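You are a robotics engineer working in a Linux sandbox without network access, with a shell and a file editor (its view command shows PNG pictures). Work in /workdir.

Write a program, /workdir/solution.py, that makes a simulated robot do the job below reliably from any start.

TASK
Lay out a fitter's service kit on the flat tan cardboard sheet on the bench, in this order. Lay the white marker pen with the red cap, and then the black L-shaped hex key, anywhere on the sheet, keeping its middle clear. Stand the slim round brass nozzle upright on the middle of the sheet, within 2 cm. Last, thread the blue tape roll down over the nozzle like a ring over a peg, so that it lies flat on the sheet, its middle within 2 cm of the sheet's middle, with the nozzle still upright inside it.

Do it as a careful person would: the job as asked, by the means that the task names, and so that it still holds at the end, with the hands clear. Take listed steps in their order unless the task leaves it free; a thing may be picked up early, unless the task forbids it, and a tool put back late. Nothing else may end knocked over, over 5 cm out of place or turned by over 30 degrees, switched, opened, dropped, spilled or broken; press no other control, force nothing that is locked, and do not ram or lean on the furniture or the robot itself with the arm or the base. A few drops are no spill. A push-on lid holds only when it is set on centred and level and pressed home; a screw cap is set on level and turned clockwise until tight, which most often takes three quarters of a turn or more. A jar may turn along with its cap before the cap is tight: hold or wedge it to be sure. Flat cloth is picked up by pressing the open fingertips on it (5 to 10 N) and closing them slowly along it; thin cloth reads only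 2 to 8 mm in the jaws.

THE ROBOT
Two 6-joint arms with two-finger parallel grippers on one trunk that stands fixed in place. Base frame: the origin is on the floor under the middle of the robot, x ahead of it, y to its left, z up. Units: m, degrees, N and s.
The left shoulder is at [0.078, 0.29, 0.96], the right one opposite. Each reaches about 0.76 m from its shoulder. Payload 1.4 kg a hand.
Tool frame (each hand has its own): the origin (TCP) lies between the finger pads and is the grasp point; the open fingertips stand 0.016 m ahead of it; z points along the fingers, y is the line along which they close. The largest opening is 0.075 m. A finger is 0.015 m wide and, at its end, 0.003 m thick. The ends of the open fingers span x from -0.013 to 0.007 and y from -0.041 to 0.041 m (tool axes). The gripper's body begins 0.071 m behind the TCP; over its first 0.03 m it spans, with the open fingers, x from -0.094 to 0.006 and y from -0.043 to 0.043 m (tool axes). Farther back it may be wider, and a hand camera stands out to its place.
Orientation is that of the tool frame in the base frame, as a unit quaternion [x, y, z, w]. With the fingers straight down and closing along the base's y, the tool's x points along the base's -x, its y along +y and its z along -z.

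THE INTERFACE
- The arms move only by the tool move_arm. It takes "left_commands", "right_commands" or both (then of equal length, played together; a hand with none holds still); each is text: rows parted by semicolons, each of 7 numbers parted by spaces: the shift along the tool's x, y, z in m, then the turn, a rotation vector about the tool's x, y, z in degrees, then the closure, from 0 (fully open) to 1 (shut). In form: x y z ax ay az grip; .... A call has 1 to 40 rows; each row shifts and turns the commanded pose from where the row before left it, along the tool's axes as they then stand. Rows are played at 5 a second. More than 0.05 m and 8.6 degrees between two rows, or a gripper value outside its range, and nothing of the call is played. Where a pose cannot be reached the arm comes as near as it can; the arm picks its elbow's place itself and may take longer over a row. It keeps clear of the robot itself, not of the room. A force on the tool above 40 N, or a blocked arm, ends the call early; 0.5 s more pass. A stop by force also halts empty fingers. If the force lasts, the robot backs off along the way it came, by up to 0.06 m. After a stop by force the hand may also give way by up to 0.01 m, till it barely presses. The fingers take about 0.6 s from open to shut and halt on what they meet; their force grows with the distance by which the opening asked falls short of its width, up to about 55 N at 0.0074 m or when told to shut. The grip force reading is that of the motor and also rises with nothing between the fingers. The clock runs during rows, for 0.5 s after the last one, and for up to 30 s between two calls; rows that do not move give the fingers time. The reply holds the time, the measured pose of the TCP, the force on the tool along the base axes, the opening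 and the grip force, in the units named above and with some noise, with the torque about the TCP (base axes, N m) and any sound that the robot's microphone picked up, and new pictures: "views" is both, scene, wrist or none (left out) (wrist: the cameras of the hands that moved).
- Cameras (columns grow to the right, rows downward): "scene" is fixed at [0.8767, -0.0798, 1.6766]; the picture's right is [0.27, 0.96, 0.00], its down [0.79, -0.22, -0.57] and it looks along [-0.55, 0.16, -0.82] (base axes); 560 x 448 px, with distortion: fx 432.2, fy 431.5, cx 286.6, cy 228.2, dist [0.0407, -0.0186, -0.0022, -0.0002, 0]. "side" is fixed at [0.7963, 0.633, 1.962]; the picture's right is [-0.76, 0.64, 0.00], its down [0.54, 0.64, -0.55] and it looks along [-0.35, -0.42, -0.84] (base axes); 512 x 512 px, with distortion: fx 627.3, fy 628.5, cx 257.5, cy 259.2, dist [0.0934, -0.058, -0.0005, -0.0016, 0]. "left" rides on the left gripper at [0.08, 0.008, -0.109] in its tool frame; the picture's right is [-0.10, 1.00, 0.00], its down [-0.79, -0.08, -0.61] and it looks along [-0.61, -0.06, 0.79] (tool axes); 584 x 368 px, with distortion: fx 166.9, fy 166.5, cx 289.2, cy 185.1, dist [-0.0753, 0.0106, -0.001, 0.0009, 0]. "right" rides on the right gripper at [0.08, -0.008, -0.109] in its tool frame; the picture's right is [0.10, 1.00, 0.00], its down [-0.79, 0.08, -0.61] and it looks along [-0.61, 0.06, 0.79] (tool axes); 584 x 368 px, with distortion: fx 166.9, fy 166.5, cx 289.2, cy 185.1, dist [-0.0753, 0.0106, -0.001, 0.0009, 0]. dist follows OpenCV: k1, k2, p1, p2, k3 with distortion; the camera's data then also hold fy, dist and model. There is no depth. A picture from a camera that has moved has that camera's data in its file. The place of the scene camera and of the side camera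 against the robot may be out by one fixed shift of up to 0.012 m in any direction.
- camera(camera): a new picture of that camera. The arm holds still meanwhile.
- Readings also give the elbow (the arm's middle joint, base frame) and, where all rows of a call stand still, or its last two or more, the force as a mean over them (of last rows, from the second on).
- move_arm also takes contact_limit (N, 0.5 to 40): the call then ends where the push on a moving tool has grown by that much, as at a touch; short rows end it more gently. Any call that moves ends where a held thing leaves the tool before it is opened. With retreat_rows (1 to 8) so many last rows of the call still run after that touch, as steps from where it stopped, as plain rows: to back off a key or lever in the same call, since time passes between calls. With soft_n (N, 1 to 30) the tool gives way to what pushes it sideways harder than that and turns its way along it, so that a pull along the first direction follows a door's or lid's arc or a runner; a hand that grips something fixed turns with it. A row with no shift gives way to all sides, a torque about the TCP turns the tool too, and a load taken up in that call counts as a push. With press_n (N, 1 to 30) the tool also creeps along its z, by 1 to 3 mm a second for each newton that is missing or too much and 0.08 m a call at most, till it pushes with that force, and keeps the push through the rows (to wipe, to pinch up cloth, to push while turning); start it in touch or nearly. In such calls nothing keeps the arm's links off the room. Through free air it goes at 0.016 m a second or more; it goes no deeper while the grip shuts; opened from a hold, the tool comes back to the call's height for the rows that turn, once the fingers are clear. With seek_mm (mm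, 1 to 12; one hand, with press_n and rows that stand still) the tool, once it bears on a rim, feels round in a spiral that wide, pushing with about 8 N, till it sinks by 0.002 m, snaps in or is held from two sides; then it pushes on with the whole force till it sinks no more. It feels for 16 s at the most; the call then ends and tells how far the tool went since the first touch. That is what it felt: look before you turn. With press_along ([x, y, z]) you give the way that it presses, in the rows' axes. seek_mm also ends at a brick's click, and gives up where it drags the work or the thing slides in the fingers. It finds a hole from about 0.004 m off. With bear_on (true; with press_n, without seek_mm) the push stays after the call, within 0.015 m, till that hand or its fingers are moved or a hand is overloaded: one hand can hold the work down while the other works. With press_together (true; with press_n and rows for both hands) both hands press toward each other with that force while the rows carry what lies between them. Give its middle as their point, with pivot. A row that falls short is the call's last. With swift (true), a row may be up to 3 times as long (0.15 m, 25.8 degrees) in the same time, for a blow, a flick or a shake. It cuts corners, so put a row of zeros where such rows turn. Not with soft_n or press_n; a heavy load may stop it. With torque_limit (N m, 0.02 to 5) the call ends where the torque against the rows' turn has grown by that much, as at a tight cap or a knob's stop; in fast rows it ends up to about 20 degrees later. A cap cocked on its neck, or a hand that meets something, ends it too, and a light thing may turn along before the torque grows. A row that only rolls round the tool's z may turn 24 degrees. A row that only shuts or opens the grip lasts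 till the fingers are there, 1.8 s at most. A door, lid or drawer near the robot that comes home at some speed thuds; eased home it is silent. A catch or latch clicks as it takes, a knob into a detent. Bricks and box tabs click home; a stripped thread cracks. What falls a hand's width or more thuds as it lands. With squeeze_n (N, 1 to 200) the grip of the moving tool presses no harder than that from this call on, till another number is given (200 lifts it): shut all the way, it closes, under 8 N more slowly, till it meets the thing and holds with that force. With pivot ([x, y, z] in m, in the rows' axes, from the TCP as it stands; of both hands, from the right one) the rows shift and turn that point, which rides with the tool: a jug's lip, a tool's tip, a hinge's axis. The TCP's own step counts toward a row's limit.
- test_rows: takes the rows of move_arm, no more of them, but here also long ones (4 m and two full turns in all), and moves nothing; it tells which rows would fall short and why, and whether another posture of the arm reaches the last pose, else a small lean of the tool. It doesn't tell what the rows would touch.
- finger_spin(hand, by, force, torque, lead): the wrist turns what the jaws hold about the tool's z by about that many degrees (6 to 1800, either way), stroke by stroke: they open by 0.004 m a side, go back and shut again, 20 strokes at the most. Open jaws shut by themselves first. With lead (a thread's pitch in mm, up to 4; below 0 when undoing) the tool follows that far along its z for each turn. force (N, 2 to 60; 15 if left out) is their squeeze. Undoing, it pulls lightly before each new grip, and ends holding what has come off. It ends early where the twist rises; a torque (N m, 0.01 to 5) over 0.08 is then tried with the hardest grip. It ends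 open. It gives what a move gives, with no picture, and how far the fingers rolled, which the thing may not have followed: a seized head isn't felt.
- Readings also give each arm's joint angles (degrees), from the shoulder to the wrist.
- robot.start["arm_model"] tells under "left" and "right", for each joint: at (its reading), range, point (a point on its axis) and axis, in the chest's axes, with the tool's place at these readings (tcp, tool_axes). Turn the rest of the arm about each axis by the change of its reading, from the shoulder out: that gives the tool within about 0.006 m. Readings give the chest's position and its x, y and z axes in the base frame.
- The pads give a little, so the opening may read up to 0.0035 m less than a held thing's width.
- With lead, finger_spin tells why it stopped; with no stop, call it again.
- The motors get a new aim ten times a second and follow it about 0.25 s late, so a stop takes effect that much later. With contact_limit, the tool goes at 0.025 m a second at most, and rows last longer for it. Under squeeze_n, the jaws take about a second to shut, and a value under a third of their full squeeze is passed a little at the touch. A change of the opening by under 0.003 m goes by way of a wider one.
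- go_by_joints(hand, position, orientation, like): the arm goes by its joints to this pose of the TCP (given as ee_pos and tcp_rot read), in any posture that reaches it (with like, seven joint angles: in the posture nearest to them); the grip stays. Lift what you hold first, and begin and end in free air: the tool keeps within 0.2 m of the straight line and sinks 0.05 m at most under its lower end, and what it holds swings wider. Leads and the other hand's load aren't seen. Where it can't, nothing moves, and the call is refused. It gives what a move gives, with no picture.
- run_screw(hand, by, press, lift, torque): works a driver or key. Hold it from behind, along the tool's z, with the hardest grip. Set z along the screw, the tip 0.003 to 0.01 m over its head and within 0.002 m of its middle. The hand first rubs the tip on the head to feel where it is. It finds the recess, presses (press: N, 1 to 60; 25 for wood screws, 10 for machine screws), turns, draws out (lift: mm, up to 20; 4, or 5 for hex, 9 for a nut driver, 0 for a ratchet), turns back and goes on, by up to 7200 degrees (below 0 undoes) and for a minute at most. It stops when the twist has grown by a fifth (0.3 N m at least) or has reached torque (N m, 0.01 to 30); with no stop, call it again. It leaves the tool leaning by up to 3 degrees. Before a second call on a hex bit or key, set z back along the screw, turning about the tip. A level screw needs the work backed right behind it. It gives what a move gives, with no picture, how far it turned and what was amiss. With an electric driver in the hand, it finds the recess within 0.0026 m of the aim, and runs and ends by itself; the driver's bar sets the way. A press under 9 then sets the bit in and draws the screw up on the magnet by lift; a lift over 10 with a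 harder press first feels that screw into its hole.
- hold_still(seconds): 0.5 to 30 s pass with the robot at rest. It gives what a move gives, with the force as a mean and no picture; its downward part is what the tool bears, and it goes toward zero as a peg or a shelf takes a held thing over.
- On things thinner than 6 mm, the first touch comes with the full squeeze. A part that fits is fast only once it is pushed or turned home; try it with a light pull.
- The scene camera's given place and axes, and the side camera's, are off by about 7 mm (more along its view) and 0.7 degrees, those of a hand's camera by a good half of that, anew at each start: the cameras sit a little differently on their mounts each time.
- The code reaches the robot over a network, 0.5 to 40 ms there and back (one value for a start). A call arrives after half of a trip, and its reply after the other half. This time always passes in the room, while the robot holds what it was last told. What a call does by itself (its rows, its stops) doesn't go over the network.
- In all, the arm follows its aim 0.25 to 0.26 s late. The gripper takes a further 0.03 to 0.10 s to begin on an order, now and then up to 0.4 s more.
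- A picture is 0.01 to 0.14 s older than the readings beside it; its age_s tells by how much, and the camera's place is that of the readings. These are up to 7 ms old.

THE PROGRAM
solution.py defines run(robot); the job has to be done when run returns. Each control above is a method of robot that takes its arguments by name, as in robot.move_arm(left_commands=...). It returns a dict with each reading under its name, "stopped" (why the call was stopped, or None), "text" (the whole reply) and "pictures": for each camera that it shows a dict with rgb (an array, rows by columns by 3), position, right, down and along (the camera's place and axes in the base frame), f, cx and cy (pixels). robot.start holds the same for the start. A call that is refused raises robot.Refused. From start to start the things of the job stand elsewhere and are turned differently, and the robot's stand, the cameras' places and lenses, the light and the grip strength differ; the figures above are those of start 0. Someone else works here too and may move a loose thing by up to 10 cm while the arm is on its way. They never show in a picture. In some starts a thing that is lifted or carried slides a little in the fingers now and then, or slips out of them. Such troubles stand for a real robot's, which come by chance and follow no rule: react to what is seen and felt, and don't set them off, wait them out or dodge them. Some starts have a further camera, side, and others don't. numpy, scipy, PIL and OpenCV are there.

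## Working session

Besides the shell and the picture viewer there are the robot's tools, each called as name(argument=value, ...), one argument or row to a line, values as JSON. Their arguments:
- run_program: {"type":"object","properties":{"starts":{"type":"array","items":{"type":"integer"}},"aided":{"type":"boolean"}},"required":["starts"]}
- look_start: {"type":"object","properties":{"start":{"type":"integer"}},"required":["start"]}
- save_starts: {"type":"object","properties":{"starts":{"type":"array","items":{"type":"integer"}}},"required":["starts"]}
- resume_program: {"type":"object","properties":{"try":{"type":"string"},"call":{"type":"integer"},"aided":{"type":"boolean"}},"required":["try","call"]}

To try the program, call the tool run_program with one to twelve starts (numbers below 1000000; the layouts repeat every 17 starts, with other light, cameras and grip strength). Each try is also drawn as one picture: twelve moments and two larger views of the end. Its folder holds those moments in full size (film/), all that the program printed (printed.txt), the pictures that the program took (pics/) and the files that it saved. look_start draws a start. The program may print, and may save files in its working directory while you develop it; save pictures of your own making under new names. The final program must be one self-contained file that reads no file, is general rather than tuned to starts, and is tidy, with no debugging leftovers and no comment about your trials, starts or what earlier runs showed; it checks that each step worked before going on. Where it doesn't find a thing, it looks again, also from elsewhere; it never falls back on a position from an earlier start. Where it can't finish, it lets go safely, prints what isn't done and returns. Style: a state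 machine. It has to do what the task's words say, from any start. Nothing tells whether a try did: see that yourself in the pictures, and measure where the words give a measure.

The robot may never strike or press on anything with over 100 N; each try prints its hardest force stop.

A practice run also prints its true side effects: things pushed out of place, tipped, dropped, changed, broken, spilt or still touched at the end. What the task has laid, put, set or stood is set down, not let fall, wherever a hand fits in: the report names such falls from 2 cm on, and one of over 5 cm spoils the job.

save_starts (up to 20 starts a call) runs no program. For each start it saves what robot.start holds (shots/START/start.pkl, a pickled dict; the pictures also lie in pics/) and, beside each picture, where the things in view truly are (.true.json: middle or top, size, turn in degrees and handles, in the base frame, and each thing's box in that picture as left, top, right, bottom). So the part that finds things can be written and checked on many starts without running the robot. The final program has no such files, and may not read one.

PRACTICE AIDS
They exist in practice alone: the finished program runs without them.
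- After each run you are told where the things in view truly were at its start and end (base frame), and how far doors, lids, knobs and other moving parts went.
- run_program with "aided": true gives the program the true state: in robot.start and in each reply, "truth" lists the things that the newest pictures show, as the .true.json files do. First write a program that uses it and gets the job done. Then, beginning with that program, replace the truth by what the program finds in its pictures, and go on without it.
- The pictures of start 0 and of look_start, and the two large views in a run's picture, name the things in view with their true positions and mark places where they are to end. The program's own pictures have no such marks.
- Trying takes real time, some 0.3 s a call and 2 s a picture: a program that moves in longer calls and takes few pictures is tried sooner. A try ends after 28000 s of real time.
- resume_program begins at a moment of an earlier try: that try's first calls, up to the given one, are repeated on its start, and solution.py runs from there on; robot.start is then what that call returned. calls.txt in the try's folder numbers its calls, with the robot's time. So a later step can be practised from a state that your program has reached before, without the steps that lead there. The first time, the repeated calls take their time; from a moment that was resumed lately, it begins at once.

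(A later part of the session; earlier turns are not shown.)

```bash
cd /workdir; cat src/c_vision.py src/d_calib.py
```

```text
# ---------------------------------------------------------------- pictures

def disc(radius):
    return cv2.getStructuringElement(cv2.MORPH_ELLIPSE, (2 * radius + 1, 2 * radius + 1))


class View:
    """One picture, with its camera's pose and maps of the colours that matter."""

    def __init__(self, name, picture):
        self.name = name
        self.rgb = np.asarray(picture["rgb"], np.float32)
        self.size = np.array(self.rgb.shape[1::-1])
        self.focal = np.array([picture["f"], picture.get("fy", picture["f"])], float)
        self.centre = np.array([picture["cx"], picture["cy"]], float)
        self.distortion = np.array(picture.get("dist", np.zeros(5)), float)
        axes = np.array([picture["right"], picture["down"], picture["along"]]).T
        self.given = pose(picture["position"], turn_of(axes))
        self.frame = raised(self.given, -BENCH_HEIGHT)
        self.hand = np.zeros(self.rgb.shape[:2], bool)

    def project(self, points):
        local = (np.asarray(points) - self.frame[:3, 3]) @ self.frame[:3, :3]
        depth = np.maximum(local[..., 2], 0.25 * norm(local, axis=-1) + 1e-9)
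        x, y = local[..., 0] / depth + 9 * (local[..., 2] < 0), local[..., 1] / depth
        k1, k2, p1, p2, k3 = self.distortion
        r2 = x * x + y * y
        widest = 2 * np.sum((self.size / 2 / self.focal) ** 2)
        radial = np.polyval([k3, k2, k1, 1], np.minimum(r2, widest))
        bent = np.stack([x * radial + 2 * p1 * x * y + p2 * (r2 + 2 * x * x),
                         y * radial + 2 * p2 * x * y + p1 * (r2 + 2 * y * y)], -1)
        return bent * self.focal + self.centre

    def rays(self, pixels):
        """Unit lines of sight, in the camera's axes."""
        bent = ((np.asarray(pixels, float) - self.centre) / self.focal).reshape(-1, 1, 2)
        flat = cv2.undistortPointsIter(bent, np.eye(3), self.distortion, None, None, (cv2.TERM_CRITERIA_COUNT, 30, 0))
        return unit(np.c_[flat[:, 0], np.ones(len(flat))])

    def on_plane(self, pixels, height):
        rays = self.rays(pixels) @ self.frame[:3, :3].T
        return self.frame[:3, 3] + rays * (height - self.frame[2, 3]) / np.minimum(rays[:, 2:], -1e-3)

    def sample(self, image, points):
        """The image's values where the points show; zero outside the picture."""
        pixels = np.rint(self.project(points)).astype(int)
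        within = np.clip(pixels, 0, self.size - 1)
        values = image[within[..., 1], within[..., 0]]
        values[(pixels != within).any(-1)] = 0
        return values

    def pixel_size(self, point):
        return norm(point - self.frame[:3, 3]) / self.focal[0]

    def faces(self, points, least=0.3):
        """Are all the points in front of the camera, within the angle that has this cosine?"""
        return np.all(unit(points - self.frame[:3, 3]) @ self.frame[:3, 2] > least)

    def draw(self, parts, frame, corner, size, scale=1.0, holes=()):
        """The silhouette of convex parts in the window that begins at pixel corner."""
        fine = 3
        canvas = np.zeros((size[1] * fine, size[0] * fine), np.uint8)
        for pieces, value in ((parts, 255), (holes, 0)):
            for piece in pieces:
                pixels = (self.project(apply(frame, piece)) - corner + 0.5) * scale * fine - 0.5
                outline = cv2.convexHull(np.rint(pixels * 16).astype(np.int32))
                cv2.fillConvexPoly(canvas, outline, value, cv2.LINE_AA, 4)
        return cv2.resize(canvas, tuple(size), interpolation=cv2.INTER_AREA).astype(np.float32) / 255

    @cached_property
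    def balanced(self):
        """The picture in units of the bench's colour."""
        x, y = np.meshgrid(np.linspace(0.3, 0.6, 30), np.linspace(-0.55, 0.55, 110))
        colours = self.sample(self.rgb, np.c_[x.ravel(), y.ravel(), np.zeros(x.size)])
        grey = (colours.min(1) > np.maximum(70, 0.6 * colours.max(1))) & (colours[:, 2] > 0.93 * colours[:, 0])
        bench = np.median(colours[grey] if grey.sum() > 20 else self.rgb.reshape(-1, 3), axis=0)
        return (self.rgb + 4) / (bench + 4)

    def contrast(self, first, second):
        a, b = self.balanced[..., first], self.balanced[..., second]
        return (a - b) / np.maximum(a + b, 0.5)

    @cached_property
    def light(self):
        return self.balanced.max(2)

    @cached_property
    def red(self):
        return ramp(self.contrast(0, 1) - np.maximum(self.contrast(1, 2), 0), 0.1, 0.35)

    @cached_property
    def blue(self):
        return ramp(self.contrast(2, 0), 0.1, 0.3)

    @cached_property
    def brass(self):
        """Yellow beyond what cardboard of the same redness has, with the glints on it."""
        excess = self.contrast(1, 2) - 1.6 * abs(self.contrast(0, 1))
        yellow = ramp(cv2.morphologyEx(np.maximum(excess, 0), cv2.MORPH_TOPHAT, np.ones((45, 45))), 0.03, 0.11)
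        white = self.rgb.min(2)
        glint = ramp(white - cv2.medianBlur(white.astype(np.uint8), 41), 12, 30) * (white > 200)
        beside = cv2.dilate(cv2.erode(yellow, np.ones((3, 3))), disc(6))
        return cv2.morphologyEx(np.maximum(yellow, glint * beside), cv2.MORPH_CLOSE, disc(2))

    @cached_property
    def dark(self):
        """Thin dark things on a light ground."""
        ground = cv2.morphologyEx(cv2.GaussianBlur(self.light, (0, 0), 1), cv2.MORPH_CLOSE, np.ones((21, 21)))
        return ramp(self.light / ground, 0.8, 0.4) * (ground > 0.6) * ramp(abs(self.contrast(0, 2)), 0.35, 0.25)

    @cached_property
    def tan(self):
        warm = self.contrast(0, 2)
        mask = (warm > 0.08) & (warm < 0.42) & (self.light > 0.8) & (self.red < 0.1)
        return cv2.morphologyEx(mask.astype(np.uint8), cv2.MORPH_OPEN, np.ones((3, 3)))

    @cached_property
    def bare(self):
        """Wide, smooth stretches of the bench's colour."""
        smooth = cv2.morphologyEx(cv2.GaussianBlur(self.light, (0, 0), 0.8), cv2.MORPH_GRADIENT, disc(2)) < 0.09
        tinge = cv2.blur(np.maximum(abs(self.contrast(0, 1)), abs(self.contrast(1, 2))), (3, 3))
        mask = smooth & (tinge < 0.035) & (self.light > 0.6)
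        return cv2.morphologyEx(mask.astype(np.uint8), cv2.MORPH_OPEN, disc(4))


def fit_silhouette(view, evidence, valid, parts, holes, frame_of, doubt):
    """Adjust the parameters of frame_of till the parts' silhouette covers the evidence.

    doubt holds each parameter's spread about zero. Returns the frame, the
    likeness (0 to 1) and the share of the silhouette that is in plain view.
    """
    doubt = np.asarray(doubt, float)
    values = np.zeros(len(doubt))
    corners = np.vstack(parts)
    pixels = view.project(apply(frame_of(values), corners))
    margin = 4 + 0.012 / view.pixel_size(frame_of(values)[:3, 3])
    low = np.clip(pixels.min(0) - margin, 0, view.size).astype(int)
    high = np.clip(pixels.max(0) + margin, 0, view.size).astype(int)
    inside = np.mean(((pixels >= 0) & (pixels < view.size)).all(1))
    if inside < 0.3:
        return frame_of(values), 0.0, 0.0
    coarse = 1 + int(np.sqrt(np.prod(high - low)) // 130)
    size = (high - low) // coarse
    window = np.s_[low[1]:low[1] + size[1] * coarse, low[0]:low[0] + size[0] * coarse]
    seen, weight = (cv2.resize(image[window].astype(np.float32), tuple(size), interpolation=cv2.INTER_AREA)
                    for image in (evidence, valid))
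    moves = [norm(view.project(apply(frame_of(step * 0.01), corners)) - pixels, axis=1).mean() / 0.01
             for step in np.diag(doubt)]
    steps = np.minimum(0.7 * coarse / (np.array(moves) + 1e-9), 1)

    def drawn(at):
        return view.draw(parts, frame_of(at * doubt), low, size, 1 / coarse, holes)

    def soft(image, blur):
        return cv2.GaussianBlur(image * weight, (0, 0), blur).ravel()

    for blur in (3, 3, 2, 2, 1.5, 1, 1, 1):
        error = soft(seen - drawn(values), blur)
        slopes = np.array([soft(drawn(values + step) - drawn(values - step), blur) / (2 * step.sum())
                           for step in np.diag(steps)])
        change = np.linalg.solve(slopes @ slopes.T + np.eye(len(doubt)), slopes @ error - values)
        values += change / max(1, abs(change / steps).max() / (3 * blur))
    model = drawn(values)
    reach = 2 * int(margin / coarse * 0.7) + 1
    near = cv2.dilate((model > 0.1).astype(np.uint8), np.ones((reach, reach)))
    likeness = unit(soft(model, 1)) @ unit(soft(seen * near, 1))
    return frame_of(values * doubt), likeness, inside * (model * weight).sum() / (model.sum() + 1e-9)


def measure_mount(view, tool, gap):
    """The hand camera's pose in the tool frame, from where the open fingers show; with the fit's likeness."""
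    parts = finger_parts(gap)
    ends = [part for part in parts if part[:, 2].min() > -0.02]
    around = cv2.dilate((view.draw(ends, tool, (0, 0), view.size) > 0).astype(np.uint8), np.ones((29, 29)))
    fingers, likeness, _ = fit_silhouette(
        view, ramp(view.light, 0.75, 0.45), around, [part for part in parts if part[:, 2].min() > -0.055], [],
        lambda change: nudged(tool, change, tool[:3, 3]), [0.01] * 3 + [0.004] * 3)
    return inv(fingers) @ view.frame, likeness


def edge_rays(view, mask):
    """Lines of sight to those points of the mask's outline where cardboard borders on the bench."""
    outlines = cv2.findContours(mask.astype(np.uint8), cv2.RETR_EXTERNAL, cv2.CHAIN_APPROX_NONE)[0]
    if not outlines:
        return np.zeros((0, 3))
    pixels = np.vstack(outlines)[::2, 0]
    slope_y, slope_x = np.gradient(cv2.GaussianBlur(mask.astype(np.float32), (0, 0), 2))
    outward = -unit(np.stack([slope_x, slope_y], -1)[pixels[:, 1], pixels[:, 0]])
    offsets = np.arange(-4, 4.1, 0.5)
    across = (pixels[:, None] + outward[:, None] * offsets[:, None]).T[::-1]
    warmth = ndimage.map_coordinates(view.balanced[..., 0] - view.balanced[..., 2], across, order=1)
    light = ndimage.map_coordinates(view.light, across, order=1)
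    inner, outer = warmth[:2].mean(0), warmth[-2:].mean(0)
    clean = (inner - outer > 0.15) & (abs(outer) < 0.15) & (light.min(0) > 0.65)
    if not clean.any():
        return np.zeros((0, 3))
    crossing = offsets[0] - 0.25 + 0.5 * ramp(warmth[:, clean], outer[clean], inner[clean]).sum(0)
    return view.rays(pixels[clean] + outward[clean] * crossing[:, None])


# ------------------------------------------------------------- calibration

class Calibration:
    """A Kalman filter over the sheet's pose and the errors of the arms and the cameras.

    Each camera has a shift and a turn. A hand's has in addition the arm's joint
    offsets, each joint's sag under weight, and a shift on its mount.
    """

    FIXED_DOUBT = np.r_[[0.012] * 3, radians([0.7] * 3)]
    HAND_DOUBT = np.r_[[0.006] * 3, radians([0.4] * 3), radians([0.7, 1, 1, 2.5, 2.5, 2.5]),
                       [0.01] * 6, [0.001] * 3]
    USUAL_SAG = [0, 0.06, 0, 0.005, 0.03, 0]  # per m of the hand's level lever about the joint
    VIEW_DOUBT = {True: np.r_[[0.001] * 3, radians([0.15] * 3)], False: np.r_[[0.0003] * 3, radians([0.02] * 3)]}
    SHIFT, TURN, OFFSET, SAG, MOUNT = np.s_[:3], np.s_[3:6], np.s_[6:12], np.s_[12:18], np.s_[18:]
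    CORNERS = np.c_[np.array([(-1, -1), (1, -1), (1, 1), (-1, 1)]) * SHEET_HALF, np.zeros(4)]

    def __init__(self, chains, fixed_cameras):
        self.chains = chains
        self.mounts = {}
        self.sheet_found = False
        blocks = {name: np.diag(self.FIXED_DOUBT ** 2) for name in fixed_cameras}
        for side, chain in chains.items():
            # The offsets turn the hand, but hardly displace it in its usual posture.
            spread = np.diag(self.HAND_DOUBT)
            jacobian = chain.forward(chain.working)[1][:3]
            spread[self.SHIFT] -= jacobian @ spread[self.OFFSET] - (jacobian * jacobian[2]) @ spread[self.SAG]
            blocks[side] = spread @ spread.T
        self.covariance = block_diag(np.eye(3), *blocks.values())
        self.state = np.zeros(len(self.covariance))
        ends = 3 + np.cumsum([len(block) for block in blocks.values()])
        self.slots = {name: np.s_[end - len(block):end] for (name, block), end in zip(blocks.items(), ends)}
        for side in chains:
            self.state[self.slots[side]][self.SAG] = self.USUAL_SAG
        heights = [slot.start + 2 for slot in self.slots.values()]
        self.state[heights] = -BENCH_HEIGHT
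        self.covariance[np.ix_(heights, heights)] += BENCH_HEIGHT_DOUBT ** 2

    @property
    def sheet(self):
        """The middle of the sheet's upper face; y runs along its length."""
        x, y, yaw = self.state[:3]
        return level(x, y, SHEET_TOP, yaw)

    def joint_errors(self, side, angles):
        errors = self.state[self.slots[side]]
        return errors[self.OFFSET] - errors[self.SAG] * self.chains[side].forward(angles)[1][..., 2, :]

    def tool(self, side, angles):
        """Where the tool truly is when the joints read these angles."""
        shift = self.state[self.slots[side]][self.SHIFT]
        return pose(shift) @ self.chains[side].forward(angles + self.joint_errors(side, angles))[0]

    def angles(self, side, tools):
        """What the joints must read for a stack of true tool poses, and the room left to them."""
        shift = self.state[self.slots[side]][self.SHIFT]
        angles, room = self.chains[side].inverse(pose(-shift) @ np.asarray(tools))
        return angles - self.joint_errors(side, angles), room

    def camera(self, view, angles):
        """The camera's pose, the point that its errors turn it about, and how they follow from the state."""
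        slot = self.slots[view.name]
        errors = self.state[slot]
        effect = np.zeros((6, len(self.state)))
        if view.name not in self.chains:
            effect[:, slot] = np.eye(6)
            frame = nudged(view.given, errors, view.given[:3, 3])
            return frame, frame[:3, 3], effect
        tool = self.tool(view.name, angles)
        jacobian = self.chains[view.name].forward(angles + self.joint_errors(view.name, angles))[1]
        own = effect[:, slot]
        own[:3, self.SHIFT] = np.eye(3)
        own[3:, self.TURN] = own[:3, self.MOUNT] = tool[:3, :3]
        own[:, self.OFFSET], own[:, self.SAG] = jacobian, -jacobian * jacobian[2]
        return tool @ pose(errors[self.MOUNT], errors[self.TURN]) @ self.mounts[view.name], tool[:3, 3], effect

    def loosen_sheet(self, by):
        self.covariance[:3, :3] += np.diag([by, by, by / 0.15]) ** 2

    def observe(self, view, angles=None):
        """Learn from the sheet's edges in this picture and set its camera's pose. Was the sheet seen?"""
        view.frame = self.camera(view, angles)[0]
        count, labels, stats, _ = cv2.connectedComponentsWithStats(view.tan)
        patches = {label: view.on_plane(np.argwhere(labels == label)[::5, ::-1], SHEET_TOP)
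                   for label in range(1, count) if stats[label, cv2.CC_STAT_AREA] > 250}
        self.loosen_sheet(0.0003)
        seen = self.sheet_found and self.match(view, angles, labels, patches, least_sides=2)
        if not seen:
            seen = self.find_anew(view, angles, labels, patches)
        self.sheet_found |= seen
        view.frame = self.camera(view, angles)[0]
        return seen

    def find_anew(self, view, angles, labels, patches):
        """Try each patch of cardboard that has about the sheet's size."""
        state, covariance = self.state.copy(), self.covariance.copy()
        for points in patches.values():
            middle, sides, degrees = cv2.minAreaRect(points[:, :2].astype(np.float32))
            if np.all(abs(np.sort(sides) / (2 * SHEET_HALF) - 1) < 0.25):
                yaw = radians(degrees + 90 * (sides[0] > sides[1]))
                self.state[:3] = *middle, (yaw + np.pi / 2) % np.pi - np.pi / 2
                self.loosen_sheet(0.1)
                if self.match(view, angles, labels, patches, least_sides=3):
                    return True
                self.state, self.covariance = state.copy(), covariance.copy()
        return False

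    def match(self, view, angles, labels, patches, least_sides):
        """Fit the sheet's outline to the picture, and keep the result if it is believable."""
        on_sheet = [label for label, points in patches.items()
                    if np.mean((abs(apply(inv(self.sheet), points)[:, :2]) < SHEET_HALF + 0.02).all(1)) > 0.5]
        rays = edge_rays(view, np.isin(labels, on_sheet))
        if len(rays) < 40:
            return False
        frame, centre, effect = self.camera(view, angles)
        effect = np.vstack([effect, np.eye(3, len(self.state))])
        prior = effect @ self.covariance @ effect.T
        prior[:6, :6] += np.diag(self.VIEW_DOUBT[view.name in self.chains] ** 2)
        root = np.linalg.cholesky(prior)

        def outside(scaled):
            """How many pixels each edge point lies outside each of the four sides."""
            change = root @ scaled
            camera = nudged(frame, change[:6], centre)
            x, y, yaw = self.state[:3] + change[6:]
            corners = apply(inv(camera) @ level(x, y, SHEET_TOP * 0.75, yaw), self.CORNERS)
            return rays @ unit(np.cross(np.roll(corners, -1, 0), corners)).T * -view.focal[0]

        scaled = np.zeros(9)
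        for tolerance in (8, 4, 2, 1, 0.6):
            misses = outside(scaled)
            side = misses.argmax(1)
            trust = np.sqrt(250 / max(len(rays), 150)) / (1 + (misses.max(1) / tolerance) ** 2) * (0.6 / tolerance) ** 0.5
            fit = least_squares(lambda at: np.r_[outside(at)[np.arange(len(side)), side] * trust, at],
                                scaled, method="lm", max_nfev=60)
            scaled = fit.x
        close = abs(outside(scaled).max(1)) < 1
        if close.mean() < 0.6 or (np.bincount(side[close]) >= 8).sum() < least_sides or scaled @ scaled > 50:
            return False
        posterior = root @ inv(fit.jac.T @ fit.jac) @ root.T
        gain = self.covariance @ effect.T @ inv(prior)
        self.state = self.state + gain @ root @ scaled
        self.covariance = self.covariance - gain @ (prior - posterior) @ gain.T
        return True
```

```bash
cd /workdir; cat src/e_find.py src/f_plan.py
```

```text
# ---------------------------------------------------------- finding things

@dataclass
class Sighting:
    frame: np.ndarray
    likeness: float
    visible: float
    view: View

    @property
    def weight(self):
        return (self.likeness - 0.7) * self.visible

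    @property
    def doubt(self):
        """About how far the place may be out."""
        return self.view.pixel_size(self.frame[:3, 3]) / (self.likeness ** 4 * self.visible ** 2)


def ground(sheet, points):
    """The height of what lies under the points: the sheet or the bench."""
    return SHEET_TOP * (abs(apply(inv(sheet), points)[..., :2]) < SHEET_HALF).all(-1)


def well_seen(view, point):
    """Is the point in the work area, and seen from near enough, from above and not from the corner of the eye?"""
    return (np.all((point[:2] > WORK_AREA[0]) & (point[:2] < WORK_AREA[1])) and view.faces(point, 0.45)
            and view.pixel_size(point) < 0.004 and unit(view.frame[:3, 3] - point)[2] > 0.3)


def stands_alone(thing, view, frame):
    """Is its colour absent round it? This tells the kit from the stock in the trays and from clutter."""
    reach = norm(thing.balls[:, :3], axis=1).max()
    ring = np.vstack([circle(frame[:3, 3], (0, 0, 1), reach + gap, 48) for gap in (0.02, 0.027, 0.034, 0.041)])
    outline = cv2.convexHull(view.project(apply(frame, np.vstack(thing.parts))).astype(np.float32))
    clear = [cv2.pointPolygonTest(outline, pixel, True) < -2 for pixel in view.project(ring)]
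    return np.mean(view.sample(getattr(view, thing.colour) * ~view.hand, ring) * clear) < 0.06


def guesses(thing, view, sheet):
    """Rough poses of the thing, from the patches of its colour; the likeliest first."""
    spread = cv2.GaussianBlur(cv2.dilate(getattr(view, thing.colour) * ~view.hand, disc(1)), (0, 0), 1.5)
    _, _, stats, middles = cv2.connectedComponentsWithStats((spread > 0.22).astype(np.uint8))
    patches = [(middle, ground(sheet, [spot])[0])
               for middle, spot, area in list(zip(middles, view.on_plane(middles, 0), stats[:, cv2.CC_STAT_AREA]))[1:]
               if well_seen(view, spot) and 1.5e-4 < area * view.pixel_size(spot) ** 2 < 0.1]
    found = []
    for rest in thing.rests:
        yaws, shifts = ([0], np.arange(-6, 7) * 0.004) if thing.is_round(rest) else (range(0, 360, 5), (-0.006, 0, 0.006))
        turned = np.array([level(0, 0, 0, radians(yaw)) @ rest for yaw in yaws])
        shifted = np.array([level(x, y) for x, y in product(shifts, repeat=2)])
        anchors = apply(turned, [thing.anchor])[:, 0]
        for middle, base in patches:
            frames = turned.copy()
            frames[:, :3, 3] += view.on_plane([middle], base + anchors[:, 2:]) - anchors
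            frames = (shifted[:, None] @ frames).reshape(-1, 4, 4)
            cover = view.sample(spread, apply(frames, thing.probes)).mean(1)
            if cover.max() > 0.35 and stands_alone(thing, view, frames[cover.argmax()]):
                found.append((cover.max(), frames[cover.argmax()]))
    return [frame for _, frame in sorted(found, key=lambda pair: -pair[0])]


def refine(thing, view, frame):
    """Fit a resting thing's place and heading."""
    fitted, likeness, visible = fit_silhouette(
        view, getattr(view, thing.colour), ~view.hand, thing.parts, thing.holes,
        lambda change: nudged(frame, np.r_[change[:2], 0, 0, 0, change[2]], frame[:3, 3]), (0.02, 0.02, 0.4))
    return Sighting(fitted, likeness, visible, view)


def sight(thing, views, sheet, expected=None):
    """The sighting on which the pictures agree best, or None."""
    fits = []
    for view in views:
        starts = guesses(thing, view, sheet)[:4]
        if expected is not None and well_seen(view, expected[:3, 3]):
            starts.append(expected)
        fits += [refine(thing, view, frame) for frame in starts]
    fits = [fit for fit in fits if fit.likeness > thing.likeness and fit.visible > 0.55]

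    def agreeing(frame):
        return [fit for fit in fits if thing.apart(fit.frame, frame) < 0.015]

    def support(fit):
        group = agreeing(fit.frame)
        votes = sum(max((other.weight for other in group if other.view is view), default=0) for view in views)
        return votes + 0.1 * (expected is not None and thing.apart(fit.frame, expected) < 0.015)

    if not fits:
        return None
    return min(agreeing(max(fits, key=support).frame), key=lambda fit: fit.doubt)


class Clutter:
    """The bare bench, and the room behind it that no picture has shown to be empty."""

    CELL, LAYERS = 0.01, 13

    def __init__(self):
        self.origin = np.r_[WORK_AREA[0], 0]
        shape = *np.rint(np.ptp(WORK_AREA, axis=0) / self.CELL).astype(int), self.LAYERS
        self.cells = self.origin + self.CELL * np.moveaxis(np.indices(shape), 0, -1)
        self.empty = np.zeros(shape, bool)
        self.bare_width = np.zeros(shape[:2])
        self.distances = np.ones((2, 2, 2))

    def carve(self, views, sheet, places):
        """Whatever lies between a camera and the bench, the sheet or a thing of the kit is empty."""
        for view in views:
            known = view.draw([Calibration.CORNERS], sheet, (0, 0), view.size) * view.tan + view.bare
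            for thing, frame in places.items():
                if well_seen(view, frame[:3, 3]):
                    known += view.draw([np.vstack(thing.parts)], frame, (0, 0), view.size)
            known = cv2.morphologyEx((known > 0.3).astype(np.uint8), cv2.MORPH_CLOSE, disc(5))
            self.empty |= view.sample(cv2.dilate(known, disc(2)) * ~view.hand, self.cells) > 0
        labels = ndimage.label(ndimage.binary_opening(self.empty[..., 0], np.ones((5, 5))))[0]
        bare = ndimage.binary_fill_holes(labels == 1 + np.argmax(np.bincount(labels.ravel(), minlength=2)[1:]))
        self.bare_width = ndimage.distance_transform_edt(np.pad(bare, 1))[1:-1, 1:-1] * self.CELL
        behind = np.logical_or.accumulate(self.bare_width > 0.05, axis=0) & ~bare
        solid = behind[..., None] & ~np.logical_or.accumulate(self.empty & (self.cells[..., 2] > 0.035), axis=2)
        if solid.any():
            self.distances = (ndimage.distance_transform_edt(~np.pad(solid, ((0, 0), (0, 0), (0, 12))))
                              - ndimage.distance_transform_edt(np.pad(solid, ((0, 0), (0, 0), (0, 12))))) * self.CELL

    def read(self, grid, points):
        indices = np.moveaxis((points - self.origin) / self.CELL, -1, 0)[:grid.ndim]
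        return ndimage.map_coordinates(grid, indices, order=1, mode="nearest")

    def clearance(self, points):
        return self.read(self.distances, points) - self.CELL / 2

    def bare_round(self, points):
        """How far the bench is bare round the points."""
        return self.read(self.bare_width, points)


class World:
    """All that is known of the bench, kept up to date from the robot's replies."""

    def __init__(self, start):
        self.chains = {side: Chain(start, side) for side in SIDES}
        self.fixed_cameras = [name for name in start["pictures"] if name not in SIDES]
        self.calibration = Calibration(self.chains, self.fixed_cameras)
        self.clutter = Clutter()
        self.readings = dict(start)
        self.places = {}
        self.mount_likeness = dict.fromkeys(SIDES, 0.0)

    @property
    def sheet(self):
        return self.calibration.sheet

    def angles(self, side):
        return radians(self.readings[f"{side}_joint angles"])[self.chains[side].joints] if side in SIDES else None

    def tool(self, side):
        return self.calibration.tool(side, self.angles(side))

    def gap(self, side):
        return self.readings[f"{side}_finger_gap"]

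    def see(self, pictures):
        """Calibrated views of pictures that were taken with the arms where they are now."""
        views = [View(name, pictures[name]) for name in sorted(pictures, key=lambda name: name in SIDES)]
        for view in views:
            if view.name in SIDES:
                self.check_mount(view)
            self.calibration.observe(view, self.angles(view.name))
        for view in views:
            view.frame = self.calibration.camera(view, self.angles(view.name))[0]
            self.mask_hands(view)
        return views

    def check_mount(self, view):
        side = view.name
        tool = raised(self.chains[side].forward(self.angles(side))[0], -BENCH_HEIGHT)
        self.calibration.mounts.setdefault(side, inv(tool) @ view.frame)
        if self.mount_likeness[side] < 0.993 and self.gap(side) > 0.07:
            mount, likeness = measure_mount(view, tool, self.gap(side))
            if likeness > max(0.9, self.mount_likeness[side] + 0.003):
                self.calibration.mounts[side], self.mount_likeness[side] = mount, likeness

    def mask_hands(self, view):
        for side in SIDES:
            tool = self.tool(side)
            parts = [part for part in finger_parts(self.gap(side)) + HAND_BODY if view.faces(apply(tool, part))]
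            view.hand |= cv2.dilate(view.draw(parts, tool, (0, 0), view.size), disc(1)) > 0.1

    def locate(self, views, things):
        """Update the things' places. Returns those that were seen."""
        seen = []
        for thing in things:
            sighting = sight(thing, views, self.sheet, self.places.get(thing))
            if sighting is not None:
                self.places[thing] = sighting.frame
                seen.append(thing)
        return seen


# ---------------------------------------------------------------- planning

HOVER = {MARKER: 0.05, KEY: 0.05, NOZZLE: 0.06, TAPE: 0.06}
MIDDLE_KEPT_CLEAR = 0.075
IMPOSSIBLE = 1000.0


class Trouble(Exception):
    """A step has not gone as it should."""


@dataclass
class Grip:
    """A way to hold a thing."""
    in_hand: np.ndarray  # the thing's pose in the tool frame
    width: float
    opening: float
    on_ground: bool      # do the fingertips go right down to the bench?
    cost: float


def grips(thing, rest):
    """The ways to take a thing that rests this way."""

    def around(points, headings, tilts, rolls, tip_height, width, openings, easiest, extra=0.0):
        options = product(enumerate(points), headings, tilts, rolls, enumerate(openings))
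        for (rank, point), heading, tilt, roll, (narrow, opening) in options:
            point = apply(rest, [point])[0]
            tool = tool_pose((0, 0, 0), *radians([heading, tilt, roll]))
            tool[2, 3] = tip_height - apply(tool, hand_balls(opening)[0][:, :3])[:, 2].min()
            # The fingers' middle line is to pass through the point.
            tip, line = apply(tool, [(0, 0, 0.0155)])[0], tool[:3, :3] @ (0.3, 0, 1)
            tool[:2, 3] = (point - tip - line * (point[2] - tip[2]) / line[2])[:2]
            cost = extra + 0.3 * rank + 0.4 * narrow + ((tilt - easiest) / 30) ** 2 + abs(roll) / 15
            yield Grip(inv(tool) @ rest, width, opening, tip_height == 0, cost)

    if thing is MARKER:
        return list(around([(0, 0, 0), (0.012, 0, 0), (-0.02, 0, 0)], (0, 180), range(-10, 41, 10),
                           (0, -12, 12, -24, 24), 0, 0.018, (0.044, 0.032), 12))
    if thing is KEY:
        long_leg = [(x, KEY_BEND[1], 0) for x in (0, 0.012, -0.02)]
        short_leg = [KEY_TOE - (0, 0.012, 0)]
        return [*around(long_leg, (0, 180), range(-10, 41, 5), (0,), 0, 0.005, (0.03, 0.02), 8),
                *around(short_leg, (90, 270), range(-10, 41, 5), (0,), 0, 0.005, (0.022,), 8, extra=2.5)]
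    if thing is TAPE:
        return list(around([(0, TAPE_WALL, 0.002)], (0, 180), range(0, 51, 5), (0,), 0.005, 0.018, (0.044, 0.034), 15))
    if thing.is_round(rest):
        return list(around([(0, 0, -0.007)], (0,), range(0, 46, 5), (0,), 0.009, 0.022, (0.05, 0.038), 22))
    return list(around([(0, 0, 0.012)], (0, 180), range(-40, 46, 5), (0,), 0, 0.015, (0.042, 0.032), 0))


class Planner:
    """Weighs up tool poses for one arm against its reach and what is in the way."""

    def __init__(self, world, side, ignoring=None):
        self.world, self.side = world, side
        others = [thing.balls_at(frame) for thing, frame in world.places.items() if thing is not ignoring]
        self.others = np.vstack(others + [(0, 0, 9, 0)])
        self.tree = cKDTree(self.others[:, :3])

    def crowding(self, frames, balls):
        """What it costs to have these balls in each of the frames, for nearness to other things."""
        points = apply(frames, balls[:, :3])
        gaps, nearest = self.tree.query(points, distance_upper_bound=0.1)
        to_kit = (gaps - self.others[nearest % len(self.others), 3] - balls[:, 3]).min(-1)
        to_clutter = (self.world.clutter.clearance(points) - balls[:, 3]).min(-1)
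        return (np.maximum(0, 1 - to_kit / 0.02) ** 2 * 8 + 20 * (to_kit < 0.002)
                + np.maximum(0, 1 - to_clutter / 0.03) ** 2 * 3)

    def strain(self, tools, opening, load=None):
        """What each tool pose costs, with the load's balls given in the tool frame."""
        room = self.world.calibration.angles(self.side, tools)[1]
        ends, rest = hand_balls(opening)
        lowest = (apply(tools, rest[:, :3])[..., 2] - rest[:, 3]).min(1)
        possible = (room > radians(3)) & (lowest > 0.007)
        cost = np.where(possible, 2 * ramp(room, radians(18), 0) ** 2 + 2 * ramp(lowest, 0.025, 0) ** 2, IMPOSSIBLE)
        if possible.any():
            cost[possible] += self.crowding(tools[possible], np.vstack([ends, rest] + ([] if load is None else [load])))
        return cost

    def access(self, thing, frames, ways):
        """For each grip and each pose of the thing, the cost of having the hand there and above it."""
        costs = np.zeros((len(ways), len(frames)))
        for opening in {grip.opening for grip in ways}:
            chosen = [index for index, grip in enumerate(ways) if grip.opening == opening]
            tools = np.concatenate([frames @ inv(ways[index].in_hand) for index in chosen])
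            cost = self.strain(tools, opening)
            possible = cost < IMPOSSIBLE
            if possible.any():
                cost[possible] += self.strain(raised(tools[possible], HOVER[thing]), opening)
            costs[chosen] = cost.reshape(len(chosen), -1)
        return costs

    def transfer(self, thing, frame, goals, goal_costs):
        """The cheapest way to bring the thing to one of the goals: cost, grip and the tool's pose at the pick."""
        rest = thing.rest_of(frame)
        yaws = range(0, 360, 10) if thing.is_round(rest) else [0]
        frames = np.array([frame @ level(0, 0, 0, radians(yaw)) for yaw in yaws])
        ways = grips(thing, rest)
        picking = self.access(thing, frames, ways) + [[grip.cost] for grip in ways]
        best = (IMPOSSIBLE, None, None)
        for index in np.argsort(picking.min(1)):
            if picking[index].min() + goal_costs.min() >= best[0]:
                break
            grip = ways[index]
            total = picking[index].min() + (self.access(thing, goals, [grip])[0] + goal_costs).min()
            if total < best[0]:
                best = (total, grip, frames[picking[index].argmin()] @ inv(grip.in_hand))
        return best

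    def viewpoint(self, spot, height, heading):
        """A tool pose near this heading from which the hand's camera sees the spot, or None."""
        options = list(product(radians([0, -20, 20, -45, 45]), range(10, 46, 5), (0, 0.04, 0.08, 0.14)))
        tools = np.array([tool_pose((spot[0] - back * np.cos(heading + swing), spot[1] - back * np.sin(heading + swing),
                                     height), heading + swing, radians(tilt)) for swing, tilt, back in options])
        costs = self.strain(tools, FULL_OPENING) + [abs(swing) + abs(tilt - 20) / 50 + 8 * back
                                                    for swing, tilt, back in options]
        return tools[costs.argmin()] if costs.min() < IMPOSSIBLE else None

    def route(self, start, goal, opening, load=None, least_height=0.0):
        """Tool poses from start to goal: round or over what is in the way, and no higher than need be."""
        along = np.linspace(0, 1, 21)
        headings = heading_of(start), heading_of(goal)
        first, last = (level(0, 0, 0, -heading) @ end for heading, end in zip(headings, (start, goal)))
        line = np.array([level(0, 0, 0, np.interp(part, (0, 1), headings)) @ first
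                         @ pose(turn=part * turn_of(inv(first) @ last)) for part in along])
        line[:, :3, 3] = np.linspace(start[:3, 3], goal[:3, 3], len(along))
        line[:, 2, 3] = np.maximum(least_height, line[:, 2, 3] if load is None else line[:, 2, 3].min())
        across = np.cross(goal[:3, 3] - start[:3, 3], (0, 0, 1))
        rises = np.array([0, 0.012, 0.025, 0.04, 0.055, 0.075, 0.1, 0.13])
        best_cost, best = IMPOSSIBLE, None
        for bow in (0, 0.15, -0.15, 0.3, -0.3):
            if 2 * abs(bow) >= best_cost:
                break
            path = line.copy()
            path[:, :3, 3] += bow * np.sin(np.pi * along)[:, None] * across
            costs = self.strain(np.concatenate([raised(path, rise) for rise in rises]), opening, load)
            rise = rises[(costs.reshape(len(rises), -1) + 25 * rises[:, None]).argmin(0)]
            rise = ndimage.uniform_filter1d(ndimage.maximum_filter1d(rise, 5), 3, mode="nearest")
            path[:, 2, 3] += rise
            cost = self.strain(path, opening, load).max() + 30 * rise.max() + 2 * abs(bow)
            if load is not None:
                cost += 5 * ramp(self.world.clutter.bare_round(path[:, :3, 3]), 0.04, 0).mean()
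            if cost < best_cost:
                best_cost, best = cost, path
        if best is None:
            raise Trouble("the arm finds no way there")
        return [*best, goal]


def room_on_sheet(thing, frames, sheet):
    """How far a thing in each of these poses stays within the sheet's edges and out of its middle."""
    points = apply(inv(sheet) @ frames, thing.balls[:, :3])[..., :2]
    room = np.minimum((SHEET_HALF - abs(points)).min(-1), norm(points, axis=-1) - MIDDLE_KEPT_CLEAR)
    return (room - thing.balls[:, 3]).min(-1)


def goals_on_sheet(world, thing, rest):
    """The poses that the task allows for the thing, and what each costs."""
    sheet = world.sheet
    if thing in (NOZZLE, TAPE):
        frames = np.array([sheet @ level(0, 0, 0, radians(yaw)) @ thing.rests[0] for yaw in range(0, 360, 10)])
        return frames, np.zeros(len(frames))
    frames = np.array([sheet @ level(x, end * y, 0, radians(yaw)) @ rest for x, y, end, yaw in
                       product((0, -0.025, 0.025), (0.11, 0.12), (1, -1), range(0, 360, 15))])
    room = room_on_sheet(thing, frames, sheet)
    frames, room = frames[room > 0.009], room[room > 0.009]
    return frames, 1.5 * ramp(room, 0.022, 0.005) ** 2 + Planner(world, None, thing).crowding(frames, thing.balls)


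def goals_aside(world, thing, rest):
    """Poses on free ground near the thing, away from the sheet's middle, and what each costs."""
    here = world.places[thing]
    spots = np.array([(here[0, 3] + x, here[1, 3] + y, 0) for x, y in
                      product(np.arange(-3, 4) * 0.04, np.arange(-6, 7) * 0.06)])
    reach = norm(thing.balls[:, :3], axis=1).max() + 0.015
    free = world.clutter.bare_round(spots) > reach
    free &= (abs(apply(inv(world.sheet), spots)[:, :2]) > SHEET_HALF + reach).any(1)
    if not free.any():
        raise Trouble(f"there is no free place for the {thing.name}")
    spots = sorted(spots[free], key=lambda spot: norm(spot - here[:3, 3]))[:16]
    frames = np.array([level(*spot, radians(yaw)) @ rest for spot in spots for yaw in range(0, 360, 20)])
    cramped = ramp(world.clutter.bare_round(frames[:, :3, 3]), reach + 0.05, reach)
    return frames, 3 * distance(frames, here) + cramped + Planner(world, None, thing).crowding(frames, thing.balls)
```

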